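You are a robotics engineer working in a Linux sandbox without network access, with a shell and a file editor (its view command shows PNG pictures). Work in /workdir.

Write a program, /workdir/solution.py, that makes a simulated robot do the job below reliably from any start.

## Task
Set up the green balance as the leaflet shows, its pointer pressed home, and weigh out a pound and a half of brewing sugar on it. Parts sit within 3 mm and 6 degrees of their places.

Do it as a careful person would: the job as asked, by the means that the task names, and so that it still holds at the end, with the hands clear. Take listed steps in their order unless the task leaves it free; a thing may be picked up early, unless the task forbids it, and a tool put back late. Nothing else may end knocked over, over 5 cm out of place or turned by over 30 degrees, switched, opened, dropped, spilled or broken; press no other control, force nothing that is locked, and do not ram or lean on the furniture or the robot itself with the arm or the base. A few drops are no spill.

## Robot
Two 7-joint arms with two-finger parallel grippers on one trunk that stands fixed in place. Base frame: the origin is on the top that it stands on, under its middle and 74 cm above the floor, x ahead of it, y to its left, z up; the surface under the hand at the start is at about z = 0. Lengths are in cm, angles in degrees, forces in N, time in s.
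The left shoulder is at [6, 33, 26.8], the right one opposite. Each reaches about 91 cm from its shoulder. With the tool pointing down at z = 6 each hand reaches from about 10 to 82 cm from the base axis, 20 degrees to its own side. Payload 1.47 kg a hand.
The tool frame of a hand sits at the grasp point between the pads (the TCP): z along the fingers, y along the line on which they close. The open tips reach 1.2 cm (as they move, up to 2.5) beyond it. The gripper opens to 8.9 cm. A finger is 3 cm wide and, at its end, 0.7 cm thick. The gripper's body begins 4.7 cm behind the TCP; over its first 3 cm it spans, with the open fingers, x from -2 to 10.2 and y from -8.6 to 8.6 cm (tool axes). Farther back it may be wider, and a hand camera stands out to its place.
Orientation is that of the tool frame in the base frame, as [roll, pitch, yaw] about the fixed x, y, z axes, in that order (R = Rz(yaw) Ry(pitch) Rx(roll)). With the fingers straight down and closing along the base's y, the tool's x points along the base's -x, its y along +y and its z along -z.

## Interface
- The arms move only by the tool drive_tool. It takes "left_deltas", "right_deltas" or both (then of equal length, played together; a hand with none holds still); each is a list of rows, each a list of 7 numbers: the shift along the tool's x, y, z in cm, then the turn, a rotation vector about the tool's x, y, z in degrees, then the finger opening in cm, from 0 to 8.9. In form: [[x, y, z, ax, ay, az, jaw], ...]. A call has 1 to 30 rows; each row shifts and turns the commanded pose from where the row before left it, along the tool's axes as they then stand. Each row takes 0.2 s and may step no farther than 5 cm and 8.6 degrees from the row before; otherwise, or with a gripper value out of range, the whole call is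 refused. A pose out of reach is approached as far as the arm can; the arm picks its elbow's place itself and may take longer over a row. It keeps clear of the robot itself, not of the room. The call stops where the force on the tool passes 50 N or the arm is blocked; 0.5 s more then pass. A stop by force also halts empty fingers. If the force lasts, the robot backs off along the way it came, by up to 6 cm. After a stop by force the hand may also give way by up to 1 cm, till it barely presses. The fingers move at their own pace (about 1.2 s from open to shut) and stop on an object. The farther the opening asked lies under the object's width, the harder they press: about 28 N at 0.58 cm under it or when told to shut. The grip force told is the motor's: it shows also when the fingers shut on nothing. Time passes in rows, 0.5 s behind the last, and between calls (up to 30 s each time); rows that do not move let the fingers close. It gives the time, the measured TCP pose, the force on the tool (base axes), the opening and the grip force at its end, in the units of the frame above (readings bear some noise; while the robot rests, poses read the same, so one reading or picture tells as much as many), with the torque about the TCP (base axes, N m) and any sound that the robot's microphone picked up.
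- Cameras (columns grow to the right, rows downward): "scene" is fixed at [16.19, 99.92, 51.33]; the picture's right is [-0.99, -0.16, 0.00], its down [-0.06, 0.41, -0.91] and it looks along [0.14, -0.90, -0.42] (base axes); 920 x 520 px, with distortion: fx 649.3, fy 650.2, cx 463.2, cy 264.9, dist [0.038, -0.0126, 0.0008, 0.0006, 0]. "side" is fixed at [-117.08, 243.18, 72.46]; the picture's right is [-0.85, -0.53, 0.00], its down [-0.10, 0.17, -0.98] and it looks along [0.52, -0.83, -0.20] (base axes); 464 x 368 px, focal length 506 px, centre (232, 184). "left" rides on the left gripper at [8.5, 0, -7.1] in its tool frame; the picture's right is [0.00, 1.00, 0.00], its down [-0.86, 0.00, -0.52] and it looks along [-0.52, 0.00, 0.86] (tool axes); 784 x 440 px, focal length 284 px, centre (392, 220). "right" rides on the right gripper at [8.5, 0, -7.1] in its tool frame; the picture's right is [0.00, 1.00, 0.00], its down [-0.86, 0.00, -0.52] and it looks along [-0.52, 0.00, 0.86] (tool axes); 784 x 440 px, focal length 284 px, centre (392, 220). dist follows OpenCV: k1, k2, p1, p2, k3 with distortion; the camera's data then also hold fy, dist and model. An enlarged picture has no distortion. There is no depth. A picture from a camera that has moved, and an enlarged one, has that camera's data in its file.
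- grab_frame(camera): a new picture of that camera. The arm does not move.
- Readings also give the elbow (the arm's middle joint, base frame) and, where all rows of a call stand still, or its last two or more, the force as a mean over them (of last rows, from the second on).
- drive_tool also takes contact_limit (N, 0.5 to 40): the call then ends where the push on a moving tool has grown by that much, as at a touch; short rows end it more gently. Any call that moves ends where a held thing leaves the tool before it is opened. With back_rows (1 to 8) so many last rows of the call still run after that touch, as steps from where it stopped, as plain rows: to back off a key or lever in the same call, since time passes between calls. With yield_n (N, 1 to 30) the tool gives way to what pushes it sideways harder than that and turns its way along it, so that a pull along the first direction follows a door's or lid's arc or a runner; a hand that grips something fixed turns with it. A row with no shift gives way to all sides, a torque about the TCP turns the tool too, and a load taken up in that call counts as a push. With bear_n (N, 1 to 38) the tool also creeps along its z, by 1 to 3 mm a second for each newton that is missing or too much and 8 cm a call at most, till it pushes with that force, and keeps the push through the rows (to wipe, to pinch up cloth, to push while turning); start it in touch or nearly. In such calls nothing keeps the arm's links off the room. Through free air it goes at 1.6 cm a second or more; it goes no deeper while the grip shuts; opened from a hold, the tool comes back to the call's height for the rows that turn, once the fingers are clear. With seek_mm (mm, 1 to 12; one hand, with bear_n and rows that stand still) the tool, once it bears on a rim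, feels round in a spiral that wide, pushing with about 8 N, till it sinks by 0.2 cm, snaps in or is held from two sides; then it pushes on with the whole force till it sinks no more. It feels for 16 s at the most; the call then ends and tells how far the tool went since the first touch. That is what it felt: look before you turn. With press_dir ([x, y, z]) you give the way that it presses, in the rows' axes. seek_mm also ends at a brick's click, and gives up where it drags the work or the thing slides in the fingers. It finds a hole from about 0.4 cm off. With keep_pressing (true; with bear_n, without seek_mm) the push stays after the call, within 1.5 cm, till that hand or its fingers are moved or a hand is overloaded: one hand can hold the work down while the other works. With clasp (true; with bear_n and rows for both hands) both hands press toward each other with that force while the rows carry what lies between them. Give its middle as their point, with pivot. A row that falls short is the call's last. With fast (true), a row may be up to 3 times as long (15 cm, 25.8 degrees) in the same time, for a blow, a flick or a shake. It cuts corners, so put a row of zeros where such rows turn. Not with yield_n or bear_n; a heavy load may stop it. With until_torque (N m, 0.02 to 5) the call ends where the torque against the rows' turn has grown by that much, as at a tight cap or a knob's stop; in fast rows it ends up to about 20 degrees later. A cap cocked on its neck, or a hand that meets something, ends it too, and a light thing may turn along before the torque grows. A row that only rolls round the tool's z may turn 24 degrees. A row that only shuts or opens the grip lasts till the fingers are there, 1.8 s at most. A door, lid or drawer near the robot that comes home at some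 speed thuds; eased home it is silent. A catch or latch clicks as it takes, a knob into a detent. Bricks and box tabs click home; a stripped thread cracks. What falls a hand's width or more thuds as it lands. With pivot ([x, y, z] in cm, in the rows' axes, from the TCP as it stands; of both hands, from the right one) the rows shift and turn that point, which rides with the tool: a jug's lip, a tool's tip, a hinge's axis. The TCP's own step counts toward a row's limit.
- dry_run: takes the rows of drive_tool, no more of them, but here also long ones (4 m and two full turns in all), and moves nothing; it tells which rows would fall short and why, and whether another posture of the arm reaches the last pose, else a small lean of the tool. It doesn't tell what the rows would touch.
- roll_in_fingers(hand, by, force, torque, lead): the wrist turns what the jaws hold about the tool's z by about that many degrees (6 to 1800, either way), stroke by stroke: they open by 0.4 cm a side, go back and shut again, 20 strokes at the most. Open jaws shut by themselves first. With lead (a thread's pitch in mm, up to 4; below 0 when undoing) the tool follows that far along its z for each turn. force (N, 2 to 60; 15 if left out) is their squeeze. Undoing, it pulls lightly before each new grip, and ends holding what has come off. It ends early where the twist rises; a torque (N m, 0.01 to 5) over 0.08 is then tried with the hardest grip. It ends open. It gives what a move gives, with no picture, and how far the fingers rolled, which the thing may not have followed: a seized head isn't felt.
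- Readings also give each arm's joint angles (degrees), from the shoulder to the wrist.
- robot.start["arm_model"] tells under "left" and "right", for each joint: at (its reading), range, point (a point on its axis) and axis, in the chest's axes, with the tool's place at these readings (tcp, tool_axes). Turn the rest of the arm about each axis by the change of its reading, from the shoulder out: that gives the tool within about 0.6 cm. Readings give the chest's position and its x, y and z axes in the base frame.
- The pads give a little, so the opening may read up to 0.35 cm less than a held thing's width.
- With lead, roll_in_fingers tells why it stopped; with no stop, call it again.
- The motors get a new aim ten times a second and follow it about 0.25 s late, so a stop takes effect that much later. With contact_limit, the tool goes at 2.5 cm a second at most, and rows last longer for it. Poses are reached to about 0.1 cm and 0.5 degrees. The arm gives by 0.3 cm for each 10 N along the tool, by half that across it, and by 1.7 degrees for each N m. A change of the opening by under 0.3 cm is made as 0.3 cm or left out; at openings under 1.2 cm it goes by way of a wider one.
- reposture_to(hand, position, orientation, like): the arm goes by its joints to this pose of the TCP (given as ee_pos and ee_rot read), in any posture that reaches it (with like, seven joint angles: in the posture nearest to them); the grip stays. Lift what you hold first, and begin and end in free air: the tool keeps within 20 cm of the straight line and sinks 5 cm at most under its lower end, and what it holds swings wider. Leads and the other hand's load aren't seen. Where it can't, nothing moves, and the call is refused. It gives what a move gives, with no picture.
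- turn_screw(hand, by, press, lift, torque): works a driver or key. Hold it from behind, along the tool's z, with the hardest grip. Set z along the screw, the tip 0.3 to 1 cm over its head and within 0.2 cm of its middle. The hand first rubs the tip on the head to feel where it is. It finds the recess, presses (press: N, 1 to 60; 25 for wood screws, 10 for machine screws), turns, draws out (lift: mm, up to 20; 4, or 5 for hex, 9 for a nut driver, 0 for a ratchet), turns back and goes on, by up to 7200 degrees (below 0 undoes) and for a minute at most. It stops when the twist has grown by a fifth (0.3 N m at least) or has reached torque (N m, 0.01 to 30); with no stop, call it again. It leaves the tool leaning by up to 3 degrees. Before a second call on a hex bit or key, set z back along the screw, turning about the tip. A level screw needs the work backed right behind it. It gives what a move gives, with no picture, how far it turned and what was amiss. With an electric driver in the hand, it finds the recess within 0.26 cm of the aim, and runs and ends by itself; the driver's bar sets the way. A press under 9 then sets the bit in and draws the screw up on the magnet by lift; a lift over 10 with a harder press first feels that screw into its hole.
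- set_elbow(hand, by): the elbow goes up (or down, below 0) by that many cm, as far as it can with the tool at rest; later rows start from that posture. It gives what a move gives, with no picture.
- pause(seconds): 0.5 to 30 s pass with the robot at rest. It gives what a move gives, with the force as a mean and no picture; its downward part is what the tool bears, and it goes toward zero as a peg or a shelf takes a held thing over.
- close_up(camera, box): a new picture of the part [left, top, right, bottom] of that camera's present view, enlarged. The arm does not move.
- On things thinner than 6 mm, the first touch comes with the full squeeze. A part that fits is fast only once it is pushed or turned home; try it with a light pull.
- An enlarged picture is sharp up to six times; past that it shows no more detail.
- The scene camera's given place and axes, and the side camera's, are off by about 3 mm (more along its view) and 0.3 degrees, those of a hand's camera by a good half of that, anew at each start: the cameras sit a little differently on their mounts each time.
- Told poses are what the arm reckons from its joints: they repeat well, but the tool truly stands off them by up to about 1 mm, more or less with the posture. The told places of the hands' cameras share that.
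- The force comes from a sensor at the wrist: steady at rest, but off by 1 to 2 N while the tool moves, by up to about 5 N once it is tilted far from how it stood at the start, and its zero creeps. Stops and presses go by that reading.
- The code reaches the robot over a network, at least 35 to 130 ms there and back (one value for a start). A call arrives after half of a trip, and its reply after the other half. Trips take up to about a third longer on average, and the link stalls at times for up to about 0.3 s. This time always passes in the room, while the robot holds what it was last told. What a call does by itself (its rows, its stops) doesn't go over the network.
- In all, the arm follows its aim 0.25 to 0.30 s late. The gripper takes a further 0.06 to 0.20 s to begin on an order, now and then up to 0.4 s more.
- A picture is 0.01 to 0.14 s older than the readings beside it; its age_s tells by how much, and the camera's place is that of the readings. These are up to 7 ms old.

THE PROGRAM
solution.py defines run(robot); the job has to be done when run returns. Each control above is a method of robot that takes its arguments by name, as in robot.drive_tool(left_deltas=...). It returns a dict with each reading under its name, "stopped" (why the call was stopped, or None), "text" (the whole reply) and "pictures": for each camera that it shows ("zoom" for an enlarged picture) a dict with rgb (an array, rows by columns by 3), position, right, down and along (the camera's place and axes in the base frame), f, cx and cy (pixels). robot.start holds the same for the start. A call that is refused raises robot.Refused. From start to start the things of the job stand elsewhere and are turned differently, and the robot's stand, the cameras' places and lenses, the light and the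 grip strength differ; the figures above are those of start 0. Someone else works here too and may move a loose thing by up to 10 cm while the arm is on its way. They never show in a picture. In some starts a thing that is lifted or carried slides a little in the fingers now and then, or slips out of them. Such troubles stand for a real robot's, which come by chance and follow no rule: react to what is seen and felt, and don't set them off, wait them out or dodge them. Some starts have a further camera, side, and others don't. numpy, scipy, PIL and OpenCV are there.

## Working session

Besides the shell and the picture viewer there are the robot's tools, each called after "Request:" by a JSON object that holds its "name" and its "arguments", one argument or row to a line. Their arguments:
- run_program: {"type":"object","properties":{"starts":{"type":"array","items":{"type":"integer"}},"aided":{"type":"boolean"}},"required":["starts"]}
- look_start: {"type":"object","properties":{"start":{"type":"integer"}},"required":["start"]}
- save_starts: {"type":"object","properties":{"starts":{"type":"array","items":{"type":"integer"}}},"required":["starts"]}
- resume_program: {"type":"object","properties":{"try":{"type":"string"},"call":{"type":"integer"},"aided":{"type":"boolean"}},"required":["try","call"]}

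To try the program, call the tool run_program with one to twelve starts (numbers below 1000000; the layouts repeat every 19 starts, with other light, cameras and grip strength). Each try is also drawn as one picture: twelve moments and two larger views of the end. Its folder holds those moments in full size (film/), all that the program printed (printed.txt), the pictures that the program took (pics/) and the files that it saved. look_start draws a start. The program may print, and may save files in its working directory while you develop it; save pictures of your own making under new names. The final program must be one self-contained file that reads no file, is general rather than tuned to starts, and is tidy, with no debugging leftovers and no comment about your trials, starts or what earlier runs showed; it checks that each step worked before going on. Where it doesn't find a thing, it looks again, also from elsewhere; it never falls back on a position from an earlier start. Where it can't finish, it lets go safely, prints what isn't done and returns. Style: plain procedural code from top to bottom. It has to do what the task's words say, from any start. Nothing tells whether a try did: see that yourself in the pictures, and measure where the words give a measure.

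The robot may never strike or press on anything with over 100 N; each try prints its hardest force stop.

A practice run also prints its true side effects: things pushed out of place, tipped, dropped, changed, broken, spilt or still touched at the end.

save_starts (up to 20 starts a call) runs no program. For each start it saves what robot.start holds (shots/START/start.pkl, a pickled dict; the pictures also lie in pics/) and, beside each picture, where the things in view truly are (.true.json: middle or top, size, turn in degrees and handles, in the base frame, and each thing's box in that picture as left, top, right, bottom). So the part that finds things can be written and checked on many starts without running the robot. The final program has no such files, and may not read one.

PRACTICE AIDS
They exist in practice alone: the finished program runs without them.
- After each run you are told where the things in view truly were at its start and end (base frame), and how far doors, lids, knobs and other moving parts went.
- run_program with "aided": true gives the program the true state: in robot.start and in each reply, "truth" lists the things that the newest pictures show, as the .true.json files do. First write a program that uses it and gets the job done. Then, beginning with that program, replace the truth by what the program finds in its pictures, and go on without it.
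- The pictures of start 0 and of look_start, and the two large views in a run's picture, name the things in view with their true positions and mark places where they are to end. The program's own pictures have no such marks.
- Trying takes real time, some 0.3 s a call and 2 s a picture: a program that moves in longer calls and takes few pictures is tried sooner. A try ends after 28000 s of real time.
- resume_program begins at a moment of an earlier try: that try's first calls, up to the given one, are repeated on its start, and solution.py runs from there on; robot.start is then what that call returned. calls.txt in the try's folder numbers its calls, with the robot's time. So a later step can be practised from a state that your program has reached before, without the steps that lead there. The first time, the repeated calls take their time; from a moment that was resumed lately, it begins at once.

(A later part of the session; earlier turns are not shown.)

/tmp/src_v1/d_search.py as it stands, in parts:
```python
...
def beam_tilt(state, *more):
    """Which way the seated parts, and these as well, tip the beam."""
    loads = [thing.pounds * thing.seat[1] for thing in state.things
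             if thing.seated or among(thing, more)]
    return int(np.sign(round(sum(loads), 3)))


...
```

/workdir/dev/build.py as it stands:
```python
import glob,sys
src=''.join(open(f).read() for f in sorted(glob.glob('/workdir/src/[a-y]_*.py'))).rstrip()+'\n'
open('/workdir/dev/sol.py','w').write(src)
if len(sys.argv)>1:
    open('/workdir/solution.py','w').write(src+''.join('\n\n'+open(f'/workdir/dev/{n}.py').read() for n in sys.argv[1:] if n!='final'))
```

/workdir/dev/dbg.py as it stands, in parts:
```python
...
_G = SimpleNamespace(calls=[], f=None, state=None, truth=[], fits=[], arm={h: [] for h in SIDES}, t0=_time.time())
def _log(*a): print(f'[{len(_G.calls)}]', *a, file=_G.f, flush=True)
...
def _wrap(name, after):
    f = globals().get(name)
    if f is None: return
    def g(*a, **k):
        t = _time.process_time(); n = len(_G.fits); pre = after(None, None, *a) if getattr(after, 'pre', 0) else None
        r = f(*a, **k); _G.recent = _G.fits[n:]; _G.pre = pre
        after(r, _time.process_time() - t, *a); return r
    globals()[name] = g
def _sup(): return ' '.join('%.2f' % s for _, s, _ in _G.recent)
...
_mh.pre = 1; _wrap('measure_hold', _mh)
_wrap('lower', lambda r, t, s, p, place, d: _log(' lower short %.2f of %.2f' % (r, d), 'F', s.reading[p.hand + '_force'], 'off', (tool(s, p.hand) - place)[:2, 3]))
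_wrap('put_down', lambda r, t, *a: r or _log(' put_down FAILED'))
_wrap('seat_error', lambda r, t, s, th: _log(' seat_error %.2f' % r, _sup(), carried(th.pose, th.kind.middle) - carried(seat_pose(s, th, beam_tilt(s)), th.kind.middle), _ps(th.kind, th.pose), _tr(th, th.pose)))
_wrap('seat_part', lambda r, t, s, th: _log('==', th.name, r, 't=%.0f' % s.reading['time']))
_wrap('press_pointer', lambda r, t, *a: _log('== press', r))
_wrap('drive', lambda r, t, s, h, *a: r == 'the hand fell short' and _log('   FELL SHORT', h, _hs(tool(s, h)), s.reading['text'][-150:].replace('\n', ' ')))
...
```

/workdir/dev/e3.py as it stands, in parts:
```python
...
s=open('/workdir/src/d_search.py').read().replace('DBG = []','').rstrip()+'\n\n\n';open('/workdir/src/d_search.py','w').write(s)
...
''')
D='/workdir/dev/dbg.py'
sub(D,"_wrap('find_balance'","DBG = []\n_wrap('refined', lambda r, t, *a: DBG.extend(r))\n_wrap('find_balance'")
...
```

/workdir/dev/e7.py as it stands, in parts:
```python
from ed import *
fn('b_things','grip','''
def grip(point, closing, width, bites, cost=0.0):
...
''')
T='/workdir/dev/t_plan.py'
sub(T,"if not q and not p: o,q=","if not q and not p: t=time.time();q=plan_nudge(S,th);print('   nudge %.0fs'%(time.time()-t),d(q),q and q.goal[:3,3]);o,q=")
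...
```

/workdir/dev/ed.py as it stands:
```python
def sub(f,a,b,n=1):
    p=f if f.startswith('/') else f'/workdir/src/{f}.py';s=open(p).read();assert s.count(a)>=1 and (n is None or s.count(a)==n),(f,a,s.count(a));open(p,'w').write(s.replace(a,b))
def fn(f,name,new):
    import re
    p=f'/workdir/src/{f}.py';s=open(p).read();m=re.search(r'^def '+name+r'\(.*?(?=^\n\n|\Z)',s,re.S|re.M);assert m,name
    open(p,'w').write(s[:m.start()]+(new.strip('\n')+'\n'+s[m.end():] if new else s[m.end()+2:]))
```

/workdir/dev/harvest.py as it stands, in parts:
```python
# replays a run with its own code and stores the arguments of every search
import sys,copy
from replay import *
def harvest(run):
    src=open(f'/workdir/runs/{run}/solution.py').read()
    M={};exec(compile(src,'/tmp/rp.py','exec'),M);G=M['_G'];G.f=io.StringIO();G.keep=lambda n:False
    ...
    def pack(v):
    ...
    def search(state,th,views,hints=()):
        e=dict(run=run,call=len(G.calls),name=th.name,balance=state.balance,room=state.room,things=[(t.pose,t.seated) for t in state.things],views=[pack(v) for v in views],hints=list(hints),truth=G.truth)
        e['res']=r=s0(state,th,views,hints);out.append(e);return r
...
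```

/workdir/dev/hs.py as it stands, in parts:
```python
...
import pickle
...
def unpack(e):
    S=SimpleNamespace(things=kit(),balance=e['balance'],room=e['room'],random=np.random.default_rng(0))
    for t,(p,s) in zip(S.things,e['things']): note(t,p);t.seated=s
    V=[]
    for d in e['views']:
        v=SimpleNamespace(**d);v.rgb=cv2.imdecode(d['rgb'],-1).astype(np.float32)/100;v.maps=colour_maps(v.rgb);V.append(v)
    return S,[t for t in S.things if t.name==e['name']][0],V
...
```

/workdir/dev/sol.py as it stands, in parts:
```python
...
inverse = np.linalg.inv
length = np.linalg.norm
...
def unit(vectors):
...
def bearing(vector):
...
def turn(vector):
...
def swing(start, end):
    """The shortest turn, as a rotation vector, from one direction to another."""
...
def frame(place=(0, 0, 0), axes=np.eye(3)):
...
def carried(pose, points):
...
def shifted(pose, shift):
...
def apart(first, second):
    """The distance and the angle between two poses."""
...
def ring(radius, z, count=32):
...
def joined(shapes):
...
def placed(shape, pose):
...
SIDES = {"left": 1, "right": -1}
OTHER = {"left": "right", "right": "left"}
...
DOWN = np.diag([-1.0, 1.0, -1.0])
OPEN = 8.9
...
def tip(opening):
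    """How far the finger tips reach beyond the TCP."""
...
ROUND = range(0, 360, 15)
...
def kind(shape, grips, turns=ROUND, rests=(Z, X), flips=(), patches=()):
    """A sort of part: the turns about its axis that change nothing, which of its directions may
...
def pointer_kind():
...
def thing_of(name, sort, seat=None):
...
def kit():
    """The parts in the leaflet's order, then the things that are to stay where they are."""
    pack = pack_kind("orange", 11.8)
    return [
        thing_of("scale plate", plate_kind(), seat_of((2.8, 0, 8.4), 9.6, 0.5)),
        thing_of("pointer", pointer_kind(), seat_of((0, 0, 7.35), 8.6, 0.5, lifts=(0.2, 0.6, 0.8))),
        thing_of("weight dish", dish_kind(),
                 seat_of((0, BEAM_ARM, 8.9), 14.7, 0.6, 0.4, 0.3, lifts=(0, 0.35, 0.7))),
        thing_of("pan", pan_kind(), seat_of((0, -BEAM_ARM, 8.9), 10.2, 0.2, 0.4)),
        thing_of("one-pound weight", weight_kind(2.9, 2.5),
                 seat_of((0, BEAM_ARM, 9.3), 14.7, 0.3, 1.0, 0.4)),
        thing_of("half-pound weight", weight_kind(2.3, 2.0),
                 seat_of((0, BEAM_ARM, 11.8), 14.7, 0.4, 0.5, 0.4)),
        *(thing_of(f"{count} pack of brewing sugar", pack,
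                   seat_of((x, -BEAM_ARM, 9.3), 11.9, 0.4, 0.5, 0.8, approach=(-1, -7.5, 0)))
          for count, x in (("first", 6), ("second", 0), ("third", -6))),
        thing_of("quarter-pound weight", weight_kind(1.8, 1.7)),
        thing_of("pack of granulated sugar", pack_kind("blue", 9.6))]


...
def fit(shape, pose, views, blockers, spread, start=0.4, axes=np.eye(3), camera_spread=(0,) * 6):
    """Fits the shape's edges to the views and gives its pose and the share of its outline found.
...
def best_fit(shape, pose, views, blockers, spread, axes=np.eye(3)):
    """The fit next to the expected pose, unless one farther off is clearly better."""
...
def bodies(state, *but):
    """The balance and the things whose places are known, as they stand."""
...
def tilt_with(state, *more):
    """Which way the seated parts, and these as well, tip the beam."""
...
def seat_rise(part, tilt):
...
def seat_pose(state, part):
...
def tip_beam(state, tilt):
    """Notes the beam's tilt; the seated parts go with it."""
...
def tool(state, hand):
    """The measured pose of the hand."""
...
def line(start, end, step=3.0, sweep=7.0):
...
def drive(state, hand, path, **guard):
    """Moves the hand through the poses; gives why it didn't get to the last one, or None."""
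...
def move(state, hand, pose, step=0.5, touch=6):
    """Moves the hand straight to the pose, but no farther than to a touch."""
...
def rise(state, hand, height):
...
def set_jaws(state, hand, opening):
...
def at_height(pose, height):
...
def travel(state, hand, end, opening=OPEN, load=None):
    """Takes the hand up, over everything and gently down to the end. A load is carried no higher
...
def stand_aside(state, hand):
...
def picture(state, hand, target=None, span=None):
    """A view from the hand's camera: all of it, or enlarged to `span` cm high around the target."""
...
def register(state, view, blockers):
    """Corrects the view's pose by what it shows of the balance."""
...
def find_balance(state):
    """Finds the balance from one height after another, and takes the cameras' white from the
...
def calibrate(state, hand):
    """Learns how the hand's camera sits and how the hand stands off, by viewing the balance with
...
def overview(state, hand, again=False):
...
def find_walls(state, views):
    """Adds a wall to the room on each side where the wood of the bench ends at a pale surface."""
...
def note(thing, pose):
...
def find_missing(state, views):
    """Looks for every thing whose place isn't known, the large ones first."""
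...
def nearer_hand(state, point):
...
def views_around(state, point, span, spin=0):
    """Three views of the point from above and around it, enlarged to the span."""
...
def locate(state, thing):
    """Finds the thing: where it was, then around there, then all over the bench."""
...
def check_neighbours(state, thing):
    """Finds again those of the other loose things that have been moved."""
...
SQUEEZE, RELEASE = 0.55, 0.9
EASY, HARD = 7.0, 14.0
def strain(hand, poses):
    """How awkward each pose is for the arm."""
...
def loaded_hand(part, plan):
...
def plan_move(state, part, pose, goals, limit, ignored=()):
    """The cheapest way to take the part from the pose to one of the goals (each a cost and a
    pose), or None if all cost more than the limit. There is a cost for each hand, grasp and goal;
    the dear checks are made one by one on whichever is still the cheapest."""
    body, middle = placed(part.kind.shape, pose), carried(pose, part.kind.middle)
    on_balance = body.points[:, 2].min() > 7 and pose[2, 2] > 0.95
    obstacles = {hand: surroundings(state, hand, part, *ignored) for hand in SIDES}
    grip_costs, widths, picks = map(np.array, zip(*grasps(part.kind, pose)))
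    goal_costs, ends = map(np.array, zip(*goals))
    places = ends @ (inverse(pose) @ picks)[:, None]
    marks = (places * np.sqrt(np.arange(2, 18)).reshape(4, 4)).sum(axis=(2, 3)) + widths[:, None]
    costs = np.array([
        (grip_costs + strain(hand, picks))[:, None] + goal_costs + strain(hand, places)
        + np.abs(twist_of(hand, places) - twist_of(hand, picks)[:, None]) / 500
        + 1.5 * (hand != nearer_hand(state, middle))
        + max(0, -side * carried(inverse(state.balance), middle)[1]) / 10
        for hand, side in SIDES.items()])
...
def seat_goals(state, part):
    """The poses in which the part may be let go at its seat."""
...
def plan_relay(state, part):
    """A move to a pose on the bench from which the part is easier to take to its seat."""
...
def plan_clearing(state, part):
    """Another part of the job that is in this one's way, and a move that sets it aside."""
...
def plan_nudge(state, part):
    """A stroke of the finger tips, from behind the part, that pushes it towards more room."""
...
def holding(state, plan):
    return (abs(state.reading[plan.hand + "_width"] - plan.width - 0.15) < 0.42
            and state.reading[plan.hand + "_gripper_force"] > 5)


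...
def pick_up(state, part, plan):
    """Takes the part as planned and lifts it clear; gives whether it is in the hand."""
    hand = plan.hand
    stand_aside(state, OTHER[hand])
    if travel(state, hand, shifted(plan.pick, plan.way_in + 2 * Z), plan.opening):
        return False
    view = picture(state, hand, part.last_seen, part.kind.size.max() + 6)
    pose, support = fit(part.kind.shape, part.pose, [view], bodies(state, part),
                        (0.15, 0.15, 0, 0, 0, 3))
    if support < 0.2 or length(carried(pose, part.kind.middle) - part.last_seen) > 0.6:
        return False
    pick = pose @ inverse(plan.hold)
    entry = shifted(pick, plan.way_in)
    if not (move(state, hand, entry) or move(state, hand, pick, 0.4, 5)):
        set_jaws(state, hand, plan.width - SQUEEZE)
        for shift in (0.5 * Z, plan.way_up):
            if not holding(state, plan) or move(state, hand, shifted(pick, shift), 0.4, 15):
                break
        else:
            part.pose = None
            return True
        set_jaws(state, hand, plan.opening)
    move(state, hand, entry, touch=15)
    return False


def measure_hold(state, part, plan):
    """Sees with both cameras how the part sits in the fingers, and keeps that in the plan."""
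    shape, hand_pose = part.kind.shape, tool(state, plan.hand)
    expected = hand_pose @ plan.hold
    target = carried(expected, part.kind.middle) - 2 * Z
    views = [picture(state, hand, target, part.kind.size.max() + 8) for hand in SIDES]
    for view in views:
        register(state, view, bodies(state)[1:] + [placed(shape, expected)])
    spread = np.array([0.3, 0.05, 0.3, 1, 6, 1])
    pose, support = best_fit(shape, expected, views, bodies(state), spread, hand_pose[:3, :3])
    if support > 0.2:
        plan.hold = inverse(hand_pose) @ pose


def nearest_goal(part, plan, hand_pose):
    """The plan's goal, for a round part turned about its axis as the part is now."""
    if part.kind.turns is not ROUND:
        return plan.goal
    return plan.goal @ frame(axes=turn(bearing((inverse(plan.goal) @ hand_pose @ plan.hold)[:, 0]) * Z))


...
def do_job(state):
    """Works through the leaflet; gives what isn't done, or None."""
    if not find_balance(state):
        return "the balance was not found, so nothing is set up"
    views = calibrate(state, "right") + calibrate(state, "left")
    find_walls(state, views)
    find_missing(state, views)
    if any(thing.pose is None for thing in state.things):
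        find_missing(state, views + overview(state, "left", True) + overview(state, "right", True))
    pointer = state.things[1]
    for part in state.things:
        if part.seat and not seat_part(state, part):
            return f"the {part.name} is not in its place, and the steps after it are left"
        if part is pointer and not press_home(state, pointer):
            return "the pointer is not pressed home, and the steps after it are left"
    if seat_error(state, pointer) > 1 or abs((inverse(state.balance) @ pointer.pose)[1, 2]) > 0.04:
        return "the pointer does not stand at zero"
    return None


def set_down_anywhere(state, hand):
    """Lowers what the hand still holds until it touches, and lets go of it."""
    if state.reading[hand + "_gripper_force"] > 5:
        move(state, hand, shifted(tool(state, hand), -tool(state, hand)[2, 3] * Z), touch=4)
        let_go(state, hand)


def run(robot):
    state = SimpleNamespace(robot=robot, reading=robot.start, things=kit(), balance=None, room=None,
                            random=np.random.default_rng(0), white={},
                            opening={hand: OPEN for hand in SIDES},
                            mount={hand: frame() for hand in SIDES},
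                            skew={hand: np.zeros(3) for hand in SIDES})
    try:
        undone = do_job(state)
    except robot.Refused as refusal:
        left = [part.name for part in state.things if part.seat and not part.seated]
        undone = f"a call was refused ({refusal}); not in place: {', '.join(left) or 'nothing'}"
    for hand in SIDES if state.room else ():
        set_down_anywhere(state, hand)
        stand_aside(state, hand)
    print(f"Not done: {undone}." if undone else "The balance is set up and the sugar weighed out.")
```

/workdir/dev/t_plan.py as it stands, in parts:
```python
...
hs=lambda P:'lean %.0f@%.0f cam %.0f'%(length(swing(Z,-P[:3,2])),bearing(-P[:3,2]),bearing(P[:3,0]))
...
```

```bash
cd /workdir && cat > src/h_steps.py <<'EOF'
# ---------------------------------------------------------------------------------------------
# Handling a part
# ---------------------------------------------------------------------------------------------

def holding(state, plan):
    return (abs(state.reading[plan.hand + "_width"] - plan.width - 0.15) < 0.42
            and state.reading[plan.hand + "_gripper_force"] > 5)


def let_go(state, hand):
    width = max(state.opening[hand] + SQUEEZE, state.reading[hand + "_width"])
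    set_jaws(state, hand, width + RELEASE)
    rise(state, hand, 6)


def reach_in(state, plan):
    """Takes the hand along its way in. A touch just short of the pick will do, and becomes the
    pick; gives whether the hand is there."""
    hand = plan.hand
    touched = (move(state, hand, shifted(plan.pick, plan.way_in))
               or move(state, hand, plan.pick, 0.4, 5))
    if apart(tool(state, hand), plan.pick)[0] > 0.5:
        return False
    if touched:
        plan.pick = shifted(tool(state, hand), 0.15 * unit(plan.way_in))
        move(state, hand, plan.pick, touch=15)
    return True


def pick_up(state, part, plan):
    """Takes the part as planned and lifts it clear; gives whether it is in the hand."""
    hand = plan.hand
    stand_aside(state, OTHER[hand])
    if travel(state, hand, shifted(plan.pick, plan.way_in + 2 * Z), plan.opening):
        return False
    view = picture(state, hand, part.last_seen, part.kind.size.max() + 6)
    pose, support = fit(part.kind.shape, part.pose, [view], bodies(state, part),
                        (0.15, 0.15, 0, 0, 0, 3))
    if support < 0.2 or length(carried(pose, part.kind.middle) - part.last_seen) > 0.6:
        return False
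    plan.pick = pose @ inverse(plan.hold)
    if reach_in(state, plan):
        plan.hold = inverse(plan.pick) @ pose
        set_jaws(state, hand, plan.width - SQUEEZE)
        for shift in (0.5 * Z, plan.way_up):
            if not holding(state, plan) or move(state, hand, shifted(plan.pick, shift), 0.4, 15):
                break
        else:
            part.pose = None
            tip_beam(state, tilt_with(state))
            return True
        set_jaws(state, hand, plan.opening)
    move(state, hand, shifted(plan.pick, plan.way_in), touch=15)
    return False


def measure_hold(state, part, plan):
    """Sees with both cameras how the part sits in the fingers, and keeps that in the plan."""
    shape, hand_pose = part.kind.shape, tool(state, plan.hand)
    expected = hand_pose @ plan.hold
    target = carried(expected, part.kind.middle) - 2 * Z
    views = [picture(state, hand, target, part.kind.size.max() + 8) for hand in SIDES]
    for view in views:
        register(state, view, bodies(state)[1:] + [placed(shape, expected)])
    spread = np.array([0.3, 0.05, 0.3, 1, 6, 1])
    pose, support = best_fit(shape, expected, views, bodies(state), spread, hand_pose[:3, :3])
    if support > 0.2:
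        plan.hold = inverse(hand_pose) @ pose


def nearest_goal(part, plan, hand_pose):
    """The plan's goal, for a round part turned about its axis as the part is now."""
    if part.kind.turns is not ROUND:
        return plan.goal
    angle = bearing((inverse(plan.goal) @ hand_pose @ plan.hold)[:, 0])
    return plan.goal @ frame(axes=turn(angle * Z))


def lower(state, plan, place):
    """Lowers the hand to the place, slowly where the part enters its seat, and gives way where
    it rubs; gives how far above the place it got."""
    hand, depth = plan.hand, plan.depth
    for height, step in ((depth + 1.5, 0.5), (depth + 0.3, 0.25)):
        if move(state, hand, shifted(place, height * Z), step, 4):
            return height
    for _ in range(4):
        path = [tool(state, hand)]
        for height, step in ((max(depth - 0.6, 0), 0.1), (0.3, 0.3), (-0.05, 0.1)):
            if path[-1][2, 3] > place[2, 3] + height:
                path += line(at_height(place, path[-1][2, 3]), shifted(place, height * Z), step)
        stopped = drive(state, hand, path[1:], contact_limit=4)
        short = tool(state, hand)[2, 3] - place[2, 3]
        if not stopped or not holding(state, plan) or short < 0.3 or short > depth - 0.4:
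            break
        place = shifted(place, 0.06 * unit(np.array(state.reading[hand + "_force"]) * [1, 1, 0]))
    return short


def put_down(state, part, plan):
    """Carries the held part to the plan's goal, feels round for the way in if it has to, and
    leaves the part there once it is in; gives whether it did."""
    hand = plan.hand
    hover = shifted(plan.goal @ inverse(plan.hold), plan.approach + (plan.depth + 2) * Z)
    travel(state, hand, hover, load=loaded_hand(part, plan))
    for offset in np.vstack([0 * X, ring(0.12, 0, 6), 0 * X, ring(0.24, 0, 8)]):
        part.last_seen = carried(tool(state, hand) @ plan.hold, part.kind.middle)
        if not holding(state, plan):
            part.last_seen[2] = 4
            break
        if not offset.any():
            measure_hold(state, part, plan)
        place = shifted(nearest_goal(part, plan, tool(state, hand)), offset) @ inverse(plan.hold)
        short = lower(state, plan, place)
        if short < plan.slack * plan.depth and holding(state, plan):
            note(part, tool(state, hand) @ plan.hold)
            let_go(state, hand)
            return True
        rise(state, hand, plan.depth + 2 - short)
    return False


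def shift_part(state, part, plan):
    """Carries out a planned move; gives whether the part got to the goal. If it didn't, the hand
    puts back what it still holds, and that grasp is noted as a poor one."""
    origin = part.pose
    if pick_up(state, part, plan):
        if put_down(state, part, plan):
            return True
        plan.goal, plan.depth, plan.slack, plan.approach = origin, 0.6, np.inf, 0 * X
        if not (holding(state, plan) and put_down(state, part, plan)):
            let_go(state, plan.hand)
    state.poor_picks.append(plan.pick)
    return False


def nudge(state, plan):
    """Carries out a planned push."""
    hand = plan.hand
    stand_aside(state, OTHER[hand])
    if not travel(state, hand, shifted(plan.pick, plan.way_in + 2 * Z), 0.4):
        if reach_in(state, plan):
            move(state, hand, plan.goal @ plan.pick, 0.4, 8)
            move(state, hand, plan.pick, touch=15)
        move(state, hand, shifted(plan.pick, plan.way_in), touch=15)


def press_home(state, part):
    """Presses on the shoulder of the pointer's hub, harder each time; gives whether it was heard
    to snap home, or else bore the hardest press."""
    hand = nearer_hand(state, part.last_seen)
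    shoulder = carried(seat_pose(state, part), (2 + tip(0.8)) * Z)
    over = min((frame(shoulder + 0.6 * Z, state.balance[:3, :3] @ turn(yaw * Z) @ DOWN)
                for yaw in (0, 180)), key=lambda pose: strain(hand, pose))
    home = False
    if not (travel(state, hand, shifted(over, 6 * Z), 2.5) or move(state, hand, over, 0.4, 4)):
        set_jaws(state, hand, 0.8)
        for force in (12, 20, 28, 38, 38):
            play(state, hand, [frame()] * 11, bear_n=force)
            home = "snap" in str(state.reading.get("heard"))
            if home:
                break
        else:
            home = (state.reading[hand + "_force"][2] > 35
                    and abs(tool(state, hand)[2, 3] - shoulder[2] + 0.3) < 0.4)
        rise(state, hand, 0.6)
        set_jaws(state, hand, 2.5)
    rise(state, hand, 6)
    return home


# ---------------------------------------------------------------------------------------------
# Checking the balance
# ---------------------------------------------------------------------------------------------

def seat_error(state, part):
    """Measures the part in its seat; gives how far it is off, as a share of what is allowed."""
    seat = seat_pose(state, part)
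    middle = carried(seat, part.kind.middle)
    views = views_around(state, middle, 22)
    for view in views:
        register(state, view, bodies(state)[1:])
    pose, support = best_fit(part.kind.shape, seat, views, bodies(state, part),
                             (0.3, 0.3, 0.2, 3, 3, 6))
    note(part, pose if support > 0.25 else None)
    if part.pose is None:
        return np.inf
    shift = part.last_seen - middle
    angle = length(swing(pose[:3, 2], Z)) if part.kind.turns is ROUND else apart(pose, seat)[1]
    return max(length(shift[:2]), shift[2] / 2, angle / 20) / part.seat.play


def check_seat(state, part):
    """Sees whether the part, which was left at its seat, sits in it; a push fit is pressed home."""
    part.seated, part.pose = True, seat_pose(state, part)
    tip_beam(state, tilt_with(state))
    part.seated = (seat_error(state, part) < 1 + 0.1 * part.tries
                   and (not part.seat.push_fit or press_home(state, part)))


def review(state):
    """After a mishap, sees how the beam stands and whether the pan and its load are in place."""
    views = views_around(state, carried(state.balance, 9 * Z), 24)
    loose = [thing for thing in state.things if not thing.seated]
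    supports = {}
    for tilt in (-1, -0.5, 0, 0.5, 1):
        tip_beam(state, tilt)
        supports[tilt] = fit(joined(bodies(state, *loose)), frame(), views, [],
                             (0.05, 0.05, 0.02, 0, 0, 0), 0.12)[1]
    tip_beam(state, max(supports, key=supports.get))
    for part in state.things[::-1]:
        if part.seated and part.seat.place[1] < 0:
            part.seated = seat_error(state, part) < 1.5


# ---------------------------------------------------------------------------------------------
# The job
# ---------------------------------------------------------------------------------------------

TRIES = 14


def take_handiest(state, part):
    """Of like parts, lets this one stand for one astray on the balance, or the most upright."""
    alike = [other for other in state.things
             if other.kind is part.kind and not other.seated and other.pose is not None]
    other = max(alike, default=part,
                key=lambda other: (other.last_seen[2] > 9, round(other.pose[2, 2], 1)))
    part.pose, other.pose = other.pose, part.pose
    part.last_seen, other.last_seen = other.last_seen, part.last_seen


def at_seat(state, part):
    return (part.last_seen is not None
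            and length((part.last_seen - seat_pose(state, part)[:3, 3])[:2]) < 3 * part.seat.play)


def seat_part(state, part, plan):
    """Carries out a planned move to the part's seat, and follows the beam down as it tips."""
    lifted = (plan.goal - seat_pose(state, part))[2, 3] > 0.1
    before, after = tilt_with(state), tilt_with(state, part)
    plan.goal = shifted(plan.goal, seat_rise(part, (before if lifted else after) - state.tilt))
    plan.depth = part.seat.mouth + seat_rise(part, before)[2] - plan.goal[2, 3]
    plan.slack, plan.approach = part.seat.slack, state.balance[:3, :3] @ part.seat.approach
    if shift_part(state, part, plan) or (part.pose is None and at_seat(state, part)):
        check_seat(state, part)


def work_on(state, part):
    """Takes the part to its seat if that is easy, or else to where it will be. A part that can't
    be taken at all is pushed into the open, or a neighbour is moved out of its way."""
    check_neighbours(state, part)
    plan = plan_move(state, part, part.pose, seat_goals(state, part), HARD)
    relay = None if plan and plan.cost < EASY else plan_relay(state, part)
    if relay and (not plan or relay.cost < plan.cost - 3):
        shift_part(state, part, relay)
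    elif plan:
        seat_part(state, part, plan)
    else:
        push = plan_nudge(state, part)
        other, clearing = (None, None) if push and part.tries % 3 else plan_clearing(state, part)
        if clearing:
            shift_part(state, other, clearing)
        elif push:
            nudge(state, push)


def assemble(state):
    """Seats the parts in the leaflet's order; gives what went wrong, or None."""
    while parts := [part for part in state.things if part.seat and not part.seated]:
        part = parts[0]
        part.tries += 1
        if part.tries > TRIES:
            return f"the {part.name} could not be set home"
        for other in parts:
            if other.pose is None and other.tries:
                locate(state, other)
        take_handiest(state, part)
        if not locate(state, part):
            return f"the {part.name} was not found"
        work_on(state, part)
        if not part.seated and (part.pose is None or at_seat(state, part)):
            review(state)
    return None


def do_job(state):
    """Looks over the bench, works through the leaflet and reads the pointer; gives what went
    wrong, or None."""
    if not find_balance(state):
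        return "the balance was not found"
    views = calibrate(state, "right") + calibrate(state, "left")
    find_walls(state, views)
    find_missing(state, views)
    if any(thing.pose is None for thing in state.things):
        find_missing(state, views + overview(state, "left", True) + overview(state, "right", True))
    trouble = assemble(state)
    pointer = next(part for part in state.things if part.seat.push_fit)
    if not trouble and (seat_error(state, pointer) > 1
                        or abs((inverse(state.balance) @ pointer.pose)[1, 2]) > 0.04):
        return "the pointer does not stand at zero"
    return trouble


def set_down_anywhere(state, hand):
    """Lowers what the hand still holds until it touches, and lets go of it."""
    if state.reading[hand + "_gripper_force"] > 5:
        move(state, hand, at_height(tool(state, hand), 0), touch=4)
        let_go(state, hand)


def run(robot):
    state = SimpleNamespace(robot=robot, reading=robot.start, things=kit(), balance=None, room=None,
                            tilt=0, poor_picks=[], random=np.random.default_rng(0), white={},
                            opening={hand: OPEN for hand in SIDES},
                            mount={hand: frame() for hand in SIDES},
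                            skew={hand: np.zeros(3) for hand in SIDES})
    try:
        trouble = do_job(state)
    except robot.Refused as refusal:
        trouble = f"a call was refused ({refusal})"
    for hand in SIDES if state.room else ():
        set_down_anywhere(state, hand)
        stand_aside(state, hand)
    left = ", ".join(part.name for part in state.things if part.seat and not part.seated)
    print(f"Not done: {trouble}. Still to be put in place: {left or 'nothing'}." if trouble
          else "The balance is set up and the sugar weighed out.")
EOF
cd dev && python - <<'EOF'
from ed import *
fn('b_things','seat_of','''
def seat_of(place, mouth, slack, pounds=0.0, play=0.25, lifts=(0,), approach=0 * X, push_fit=False):
    """A part's place on the level balance. The part comes in from `approach` beside it and goes
    straight down from the height `mouth`. It is let go one of the `lifts` above the place, or
    where it sticks with under the share `slack` of its way to go; it may end `play` off."""
    return SimpleNamespace(place=np.array(place), mouth=mouth, slack=slack, pounds=pounds,
                           play=play, lifts=lifts, approach=np.array(approach), push_fit=push_fit)
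''')
sub('b_things','''        thing_of("pointer", pointer_kind(), seat_of((0, 0, 7.35), 8.6, 0.5, lifts=(0.2, 0.6, 0.8))),''','''        thing_of("pointer", pointer_kind(),
                 seat_of((0, 0, 7.35), 8.6, 0.5, lifts=(0.2, 0.6, 0.8), push_fit=True)),''')
sub('g_plan','''    goal_costs, ends = map''','''    for poor in state.poor_picks:
        grip_costs += 2 * (np.abs(picks - poor) < [0.45, 0.45, 0.45, 2]).all(axis=(1, 2))
    goal_costs, ends = map''')
p='/workdir/dev/dbg.py'
sub(p,"seat_pose(s, th, beam_tilt(s))","seat_pose(s, th)")
sub(p,"_log(' seat_error %.2f' % r, _sup(), carried(th.pose, th.kind.middle) -","_log(' seat_error', th.name[:10], '%.2f' % r, _sup(), th.last_seen -")
sub(p,"lambda r, t, s, p, place, d: _log(' lower short %.2f of %.2f' % (r, d)","lambda r, t, s, p, place: _log(' lower short %.2f of %.2f' % (r, p.depth)")
sub(p,"_wrap('seat_part', lambda r, t, s, th: _log('==', th.name, r, 't=%.0f' % s.reading['time']))","_wrap('check_seat', lambda r, t, s, th: _log('==', th.name, th.seated, 'tries', th.tries, 't=%.0f' % s.reading['time']))\n_wrap('review', lambda r, t, s: _log('== REVIEW tilt', s.tilt, _sup()[:25], [x.seated for x in s.things[:9]], [(t['name'], t['tilt']) for t in _G.truth if 'beam' in t['name']]))\n_wrap('nudge', lambda r, t, s, p: _log('== NUDGE', p.goal[:3, 3]))")
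sub(p,"'press_pointer'","'press_home'")
sub('/workdir/dev/hs.py',"random=np.random.default_rng(0))","random=np.random.default_rng(0),tilt=e.get('tilt',0),poor_picks=[])")
sub('/workdir/dev/hs.py',"    V=[]\n","    if 'tilt' not in e: S.tilt=tilt_with(S)\n    V=[]\n")
sub('/workdir/dev/harvest.py',"room=state.room,","room=state.room,**({'tilt':state.tilt} if hasattr(state,'tilt') else {}),")
sub('/workdir/dev/t_plan.py',"tilt=0,","tilt=0,poor_picks=[],")
EOF
cd .. && python dev/build.py dbg && python -m pyflakes dev/sol.py 2>&1 | head; python --version; cd dev && timeout 500 python t_plan.py 0 3 2>&1 | cut -c1-200
```

```text
python3.13: No module named pyflakes
Python 3.13.15
== 0
pointer 3s None
   relay 7s None None
   nudge 2s r 6.9 w0.0 o1.0 pick lean 50@-120 cam 60 place lean 50@-120 cam 60 z0.00 in [-2. -3.  3.] up [0. 0. 4.] [-2.5  -4.33  0.  ]
   clear pointer None
half-pound 1s l 3.8 w4.6 o6.8 pick lean 40@97 cam -83 place lean 40@60 cam -120 z11.10 in [0. 0. 4.] up [0. 0. 4.]
third pack 0s None
   relay 0s r 4.8 w5.3 o7.5 pick lean 20@-27 cam -27 place lean 70@-135 cam 45 z0.00 in [0. 0. 4.] up [0. 0. 4.] [ 58.5 -31.    0. ]
== 3
pointer 8s l 6.4 w0.5 o2.7 pick lean 30@-125 cam -125 place lean 60@-135 cam 45 z7.55 in [0. 0. 4.] up [0. 0. 4.]
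pan 0s r 1.5 w7.4 o8.9 pick lean 0@-180 cam 180 place lean 0@-180 cam 180 z9.60 in [0. 0. 4.] up [0. 0. 4.]
```

```bash
cd /workdir/dev && python - <<'EOF'
from ed import *
sub('h_steps',"other.pose is None and other.tries:","other.pose is None and other.last_seen is not None:")
EOF
cd .. && python dev/build.py dbg
```

```text
(no output)
```

Request:
{"name": "run_program", "arguments": {
  "starts": [76,54,53,56],
  "aided": true
}}

```text
start 76: the program ran to its end; ended at 925 s after 555 calls; force stops 0; side effects: none; picture: runs/013_start76/film.png
truly, at the start (base frame, cm): scale plate middle [45.5, 12.5, 3.8], turned -90.0 degrees; round weight dish middle [22.9, 30.8, 1.8], turned 178.0 degrees; long brass pan middle [31.9, -20.8, 2.4], turned 92.0 degrees; one-pound weight middle [45.9, 39.0, 2.1], turned 12.0 degrees; half-pound weight middle [33.4, 45.4, 1.8], turned 142.0 degrees; half-pound brewing sugar pack middle [59.2, -27.3, 2.7], turned -27.0 degrees; half-pound brewing sugar pack middle [23.8, -30.4, 6.8], turned -35.0 degrees; half-pound brewing sugar pack middle [48.0, -14.7, 6.8], turned -109.0 degrees; red pointer middle [41.5, -8.5, 1.6], turned -121.0 degrees; weight spike middle [30.5, 15.0, 8.8], turned to -0.0 degrees (shut -5.0, open 5.0); pan cradle middle [30.5, -5.0, 8.5], turned to -0.0 degrees (shut -5.0, open 5.0); quarter-pound weight middle [47.0, 24.0, 1.8], turned -90.0 degrees; balance beam middle [30.5, 5.0, 6.7], turned to 0.0 degrees (shut -4.0, open 4.0); half-pound granulated sugar pack middle [47.5, -7.0, 5.7], turned -90.0 degrees; balance leaflet middle [62.5, 5.0, 13.3], turned -90.0 degrees; kitchen balance middle [30.5, 5.0, 5.3], turned -90.0 degrees
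truly, at the end (base frame, cm): scale plate middle [33.3, 4.9, 11.3], turned -90.0 degrees; round weight dish middle [30.6, 15.0, 9.1], turned 150.0 degrees; long brass pan middle [30.5, -5.0, 11.1], turned 90.0 degrees; one-pound weight middle [30.5, 14.9, 9.8], turned -37.0 degrees; half-pound weight middle [41.4, 36.9, 1.9], turned 92.0 degrees; half-pound brewing sugar pack middle [59.2, -27.3, 2.7], turned -27.0 degrees; half-pound brewing sugar pack middle [23.8, -30.4, 6.8], turned -35.0 degrees; half-pound brewing sugar pack middle [48.0, -14.7, 6.8], turned -109.0 degrees; red pointer middle [30.5, 5.2, 10.1], turned -12.0 degrees; half-pound granulated sugar pack middle [47.5, -7.0, 5.7], turned -90.0 degrees; pan cradle middle [30.5, -5.0, 9.2], turned to -4.0 degrees (shut -5.0, open 5.0); balance leaflet middle [62.5, 5.0, 13.3], turned -90.0 degrees; balance beam middle [30.5, 5.0, 6.7], turned to 4.0 degrees (shut -4.0, open 4.0); quarter-pound weight middle [47.0, 24.0, 1.8], turned -90.0 degrees; weight spike middle [30.5, 15.0, 8.1], turned to -4.0 degrees (shut -5.0, open 5.0); grey work board middle [35.5, 5.0, 1.1], turned -90.0 degrees
truly, parts that move: weight spike turns from -5 (shut) to 5 (open) degrees: -0 at the start, -4 to 3.8 on the way, -4 at the end; pan cradle turns from -5 (shut) to 5 (open) degrees: -0 at the start, -4 to 3.8 on the way, -4 at the end; balance beam turns from -4 (shut) to 4 (open) degrees: 0 at the start, -3.8 to 4 on the way, 4 at the end
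CRASH

start 54: the program ran to its end; ended at 448 s after 262 calls; force stops 0; side effects: none; picture: runs/013_start54/film.png
truly, at the start (base frame, cm): scale plate middle [45.5, 7.5, 3.8], turned -90.0 degrees; round weight dish middle [21.6, 21.1, 1.8], turned -146.0 degrees; long brass pan middle [30.5, -21.5, 2.4], turned -90.0 degrees; one-pound weight middle [47.3, 26.5, 2.1], turned -84.0 degrees; half-pound weight middle [40.2, 31.5, 1.9], turned -94.0 degrees; half-pound brewing sugar pack middle [24.2, -35.2, 6.8], turned -31.0 degrees; half-pound brewing sugar pack middle [39.2, -35.9, 6.8], turned 81.0 degrees; half-pound brewing sugar pack middle [47.5, -21.5, 6.8], turned -90.0 degrees; red pointer middle [42.8, -17.4, 1.6], turned -8.0 degrees; weight spike middle [30.5, 10.0, 8.8], turned to 0.0 degrees (shut -5.0, open 5.0); balance beam middle [30.5, 0.0, 6.7], turned to -0.0 degrees (shut -4.0, open 4.0); kitchen balance middle [30.5, 0.0, 5.3], turned -90.0 degrees; pan cradle middle [30.5, -10.0, 8.5], turned to 0.0 degrees (shut -5.0, open 5.0); quarter-pound weight middle [47.0, 19.0, 1.8], turned -90.0 degrees; grey work board middle [35.5, 0.0, 1.1], turned -90.0 degrees; half-pound granulated sugar pack middle [47.5, -12.0, 5.7], turned -90.0 degrees
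truly, at the end (base frame, cm): scale plate middle [33.5, -0.1, 11.3], turned -90.0 degrees; round weight dish middle [21.6, 21.1, 1.8], turned -146.0 degrees; long brass pan middle [30.5, -21.7, 2.4], turned -91.0 degrees; one-pound weight middle [47.3, 26.5, 2.1], turned -84.0 degrees; half-pound weight middle [40.2, 31.5, 1.9], turned -94.0 degrees; half-pound brewing sugar pack middle [24.2, -35.2, 6.8], turned -31.0 degrees; half-pound brewing sugar pack middle [39.2, -35.9, 6.8], turned 81.0 degrees; half-pound brewing sugar pack middle [47.5, -21.5, 6.8], turned -90.0 degrees; red pointer middle [27.2, -4.5, 3.8], turned 165.0 degrees; balance leaflet middle [62.7, -1.6, 13.3], turned -90.0 degrees; half-pound granulated sugar pack middle [47.5, -12.0, 5.7], turned -90.0 degrees; balance beam middle [30.5, 0.0, 6.7], turned to -0.0 degrees (shut -4.0, open 4.0); weight spike middle [30.5, 10.0, 8.8], turned to 0.0 degrees (shut -5.0, open 5.0); pan cradle middle [30.5, -10.0, 8.5], turned to 0.0 degrees (shut -5.0, open 5.0); grey work board middle [35.5, 0.0, 1.1], turned -90.0 degrees; kitchen balance middle [30.5, 0.0, 5.3], turned -90.0 degrees
truly, parts that move: weight spike turns from -5 (shut) to 5 (open) degrees: 0 at the start, 0 to 0 on the way, 0 at the end; balance beam turns from -4 (shut) to 4 (open) degrees: -0 at the start, -0 to -0 on the way, -0 at the end; pan cradle turns from -5 (shut) to 5 (open) degrees: 0 at the start, 0 to 0 on the way, 0 at the end
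CRASH

start 53: the program ran to its end; ended at 1644 s after 1015 calls; force stops 0; side effects: none; picture: runs/013_start53/film.png
truly, at the start (base frame, cm): scale plate middle [45.5, 17.5, 3.8], turned -90.0 degrees; round weight dish middle [27.0, 42.7, 1.8], turned 114.0 degrees; long brass pan middle [18.4, -2.8, 2.2], turned -8.0 degrees; one-pound weight middle [48.7, 36.3, 2.1], turned 122.0 degrees; half-pound weight middle [37.9, 49.1, 1.9], turned -41.0 degrees; half-pound brewing sugar pack middle [26.2, -22.5, 6.8], turned -76.0 degrees; half-pound brewing sugar pack middle [48.1, -18.9, 6.8], turned -167.0 degrees; half-pound brewing sugar pack middle [37.9, -11.3, 6.8], turned -2.0 degrees; red pointer middle [49.0, 10.2, 1.6], turned -56.0 degrees; pan cradle middle [30.5, 0.0, 8.5], turned to 0.0 degrees (shut -5.0, open 5.0); half-pound granulated sugar pack middle [47.5, -2.0, 5.7], turned -90.0 degrees; balance beam middle [30.5, 10.0, 6.7], turned to -0.0 degrees (shut -4.0, open 4.0); kitchen balance middle [30.5, 10.0, 5.3], turned -90.0 degrees; grey work board middle [35.5, 10.0, 1.1], turned -90.0 degrees; weight spike middle [30.5, 20.0, 8.8], turned to 0.0 degrees (shut -5.0, open 5.0); balance leaflet middle [62.5, 10.0, 13.3], turned -90.0 degrees
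truly, at the end (base frame, cm): scale plate middle [33.1, 9.9, 11.3], turned -90.0 degrees; round weight dish middle [30.4, 20.0, 9.7], turned 64.0 degrees; long brass pan middle [30.5, 0.0, 10.4], turned -90.0 degrees; one-pound weight middle [30.5, 20.0, 10.5], turned 94.0 degrees; half-pound weight middle [30.6, 20.1, 12.8], turned -93.0 degrees; half-pound brewing sugar pack middle [30.5, 0.0, 15.2], turned -89.0 degrees; half-pound brewing sugar pack middle [24.5, 0.0, 15.2], turned -90.0 degrees; half-pound brewing sugar pack middle [36.6, -0.1, 15.2], turned 0.0 degrees; red pointer middle [30.5, 10.0, 10.1], turned -158.0 degrees; pan cradle middle [30.5, 0.0, 8.5], turned to -0.2 degrees (shut -5.0, open 5.0); half-pound granulated sugar pack middle [47.5, -2.0, 5.7], turned -90.0 degrees; weight spike middle [30.5, 20.0, 8.7], turned to -0.2 degrees (shut -5.0, open 5.0); quarter-pound weight middle [47.0, 29.0, 1.8], turned -90.0 degrees; balance beam middle [30.5, 10.0, 6.7], turned to 0.2 degrees (shut -4.0, open 4.0); kitchen balance middle [30.5, 10.0, 5.3], turned -90.0 degrees; grey work board middle [35.5, 10.0, 1.1], turned -90.0 degrees
truly, parts that move: pan cradle turns from -5 (shut) to 5 (open) degrees: 0 at the start, -4 to 3.7 on the way, -0.2 at the end; balance beam turns from -4 (shut) to 4 (open) degrees: -0 at the start, -3.7 to 4 on the way, 0.2 at the end; weight spike turns from -5 (shut) to 5 (open) degrees: 0 at the start, -4 to 3.7 on the way, -0.2 at the end
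The balance is set up and the sugar weighed out.

start 56: the program ran to its end; ended at 1066 s after 615 calls; force stops 0; side effects: none; picture: runs/013_start56/film.png
truly, at the start (base frame, cm): scale plate middle [45.5, 12.5, 3.8], turned -90.0 degrees; round weight dish middle [37.6, 41.7, 1.8], turned 79.0 degrees; long brass pan middle [26.2, -17.5, 2.4], turned 87.0 degrees; one-pound weight middle [28.8, 23.6, 2.1], turned 110.0 degrees; half-pound weight middle [26.1, 39.1, 1.9], turned -174.0 degrees; half-pound brewing sugar pack middle [29.7, -43.1, 2.7], turned 111.0 degrees; half-pound brewing sugar pack middle [40.9, -32.8, 6.8], turned 14.0 degrees; half-pound brewing sugar pack middle [47.5, -16.5, 6.8], turned -90.0 degrees; red pointer middle [40.3, -1.0, 1.6], turned -160.0 degrees; half-pound granulated sugar pack middle [47.5, -7.0, 5.7], turned -90.0 degrees; weight spike middle [30.5, 15.0, 8.8], turned to 0.0 degrees (shut -5.0, open 5.0); pan cradle middle [30.5, -5.0, 8.5], turned to 0.0 degrees (shut -5.0, open 5.0); balance beam middle [30.5, 5.0, 6.7], turned to -0.0 degrees (shut -4.0, open 4.0); kitchen balance middle [30.5, 5.0, 5.3], turned -90.0 degrees; quarter-pound weight middle [47.0, 24.0, 1.8], turned -90.0 degrees; grey work board middle [35.5, 5.0, 1.1], turned -90.0 degrees
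truly, at the end (base frame, cm): scale plate middle [33.3, 4.9, 11.3], turned -90.0 degrees; round weight dish middle [30.4, 15.0, 9.8], turned 21.0 degrees; long brass pan middle [30.4, -4.9, 10.3], turned 90.0 degrees; one-pound weight middle [28.8, 23.6, 2.1], turned 110.0 degrees; half-pound weight middle [26.1, 39.1, 1.9], turned -174.0 degrees; half-pound brewing sugar pack middle [29.7, -43.1, 2.7], turned 111.0 degrees; half-pound brewing sugar pack middle [40.9, -32.8, 6.8], turned 14.0 degrees; half-pound brewing sugar pack middle [47.5, -16.5, 6.8], turned -90.0 degrees; red pointer middle [30.5, 5.0, 10.1], turned 178.0 degrees; pan cradle middle [30.5, -5.0, 8.4], turned to 0.4 degrees (shut -5.0, open 5.0); weight spike middle [30.5, 15.0, 8.8], turned to 0.4 degrees (shut -5.0, open 5.0); quarter-pound weight middle [47.0, 24.0, 1.8], turned -90.0 degrees; half-pound granulated sugar pack middle [47.5, -7.0, 5.7], turned -90.0 degrees; balance beam middle [30.5, 5.0, 6.7], turned to -0.4 degrees (shut -4.0, open 4.0); kitchen balance middle [30.5, 5.0, 5.3], turned -90.0 degrees; grey work board middle [35.5, 5.0, 1.1], turned -90.0 degrees
truly, parts that move: weight spike turns from -5 (shut) to 5 (open) degrees: 0 at the start, -4 to 3.5 on the way, 0.4 at the end; pan cradle turns from -5 (shut) to 5 (open) degrees: 0 at the start, -4 to 3.5 on the way, 0.4 at the end; balance beam turns from -4 (shut) to 4 (open) degrees: -0 at the start, -3.5 to 4 on the way, -0.4 at the end
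Not done: the one-pound weight could not be set home. Still to be put in place: one-pound weight, half-pound weight, first pack of brewing sugar, second pack of brewing sugar, third pack of brewing sugar.
```

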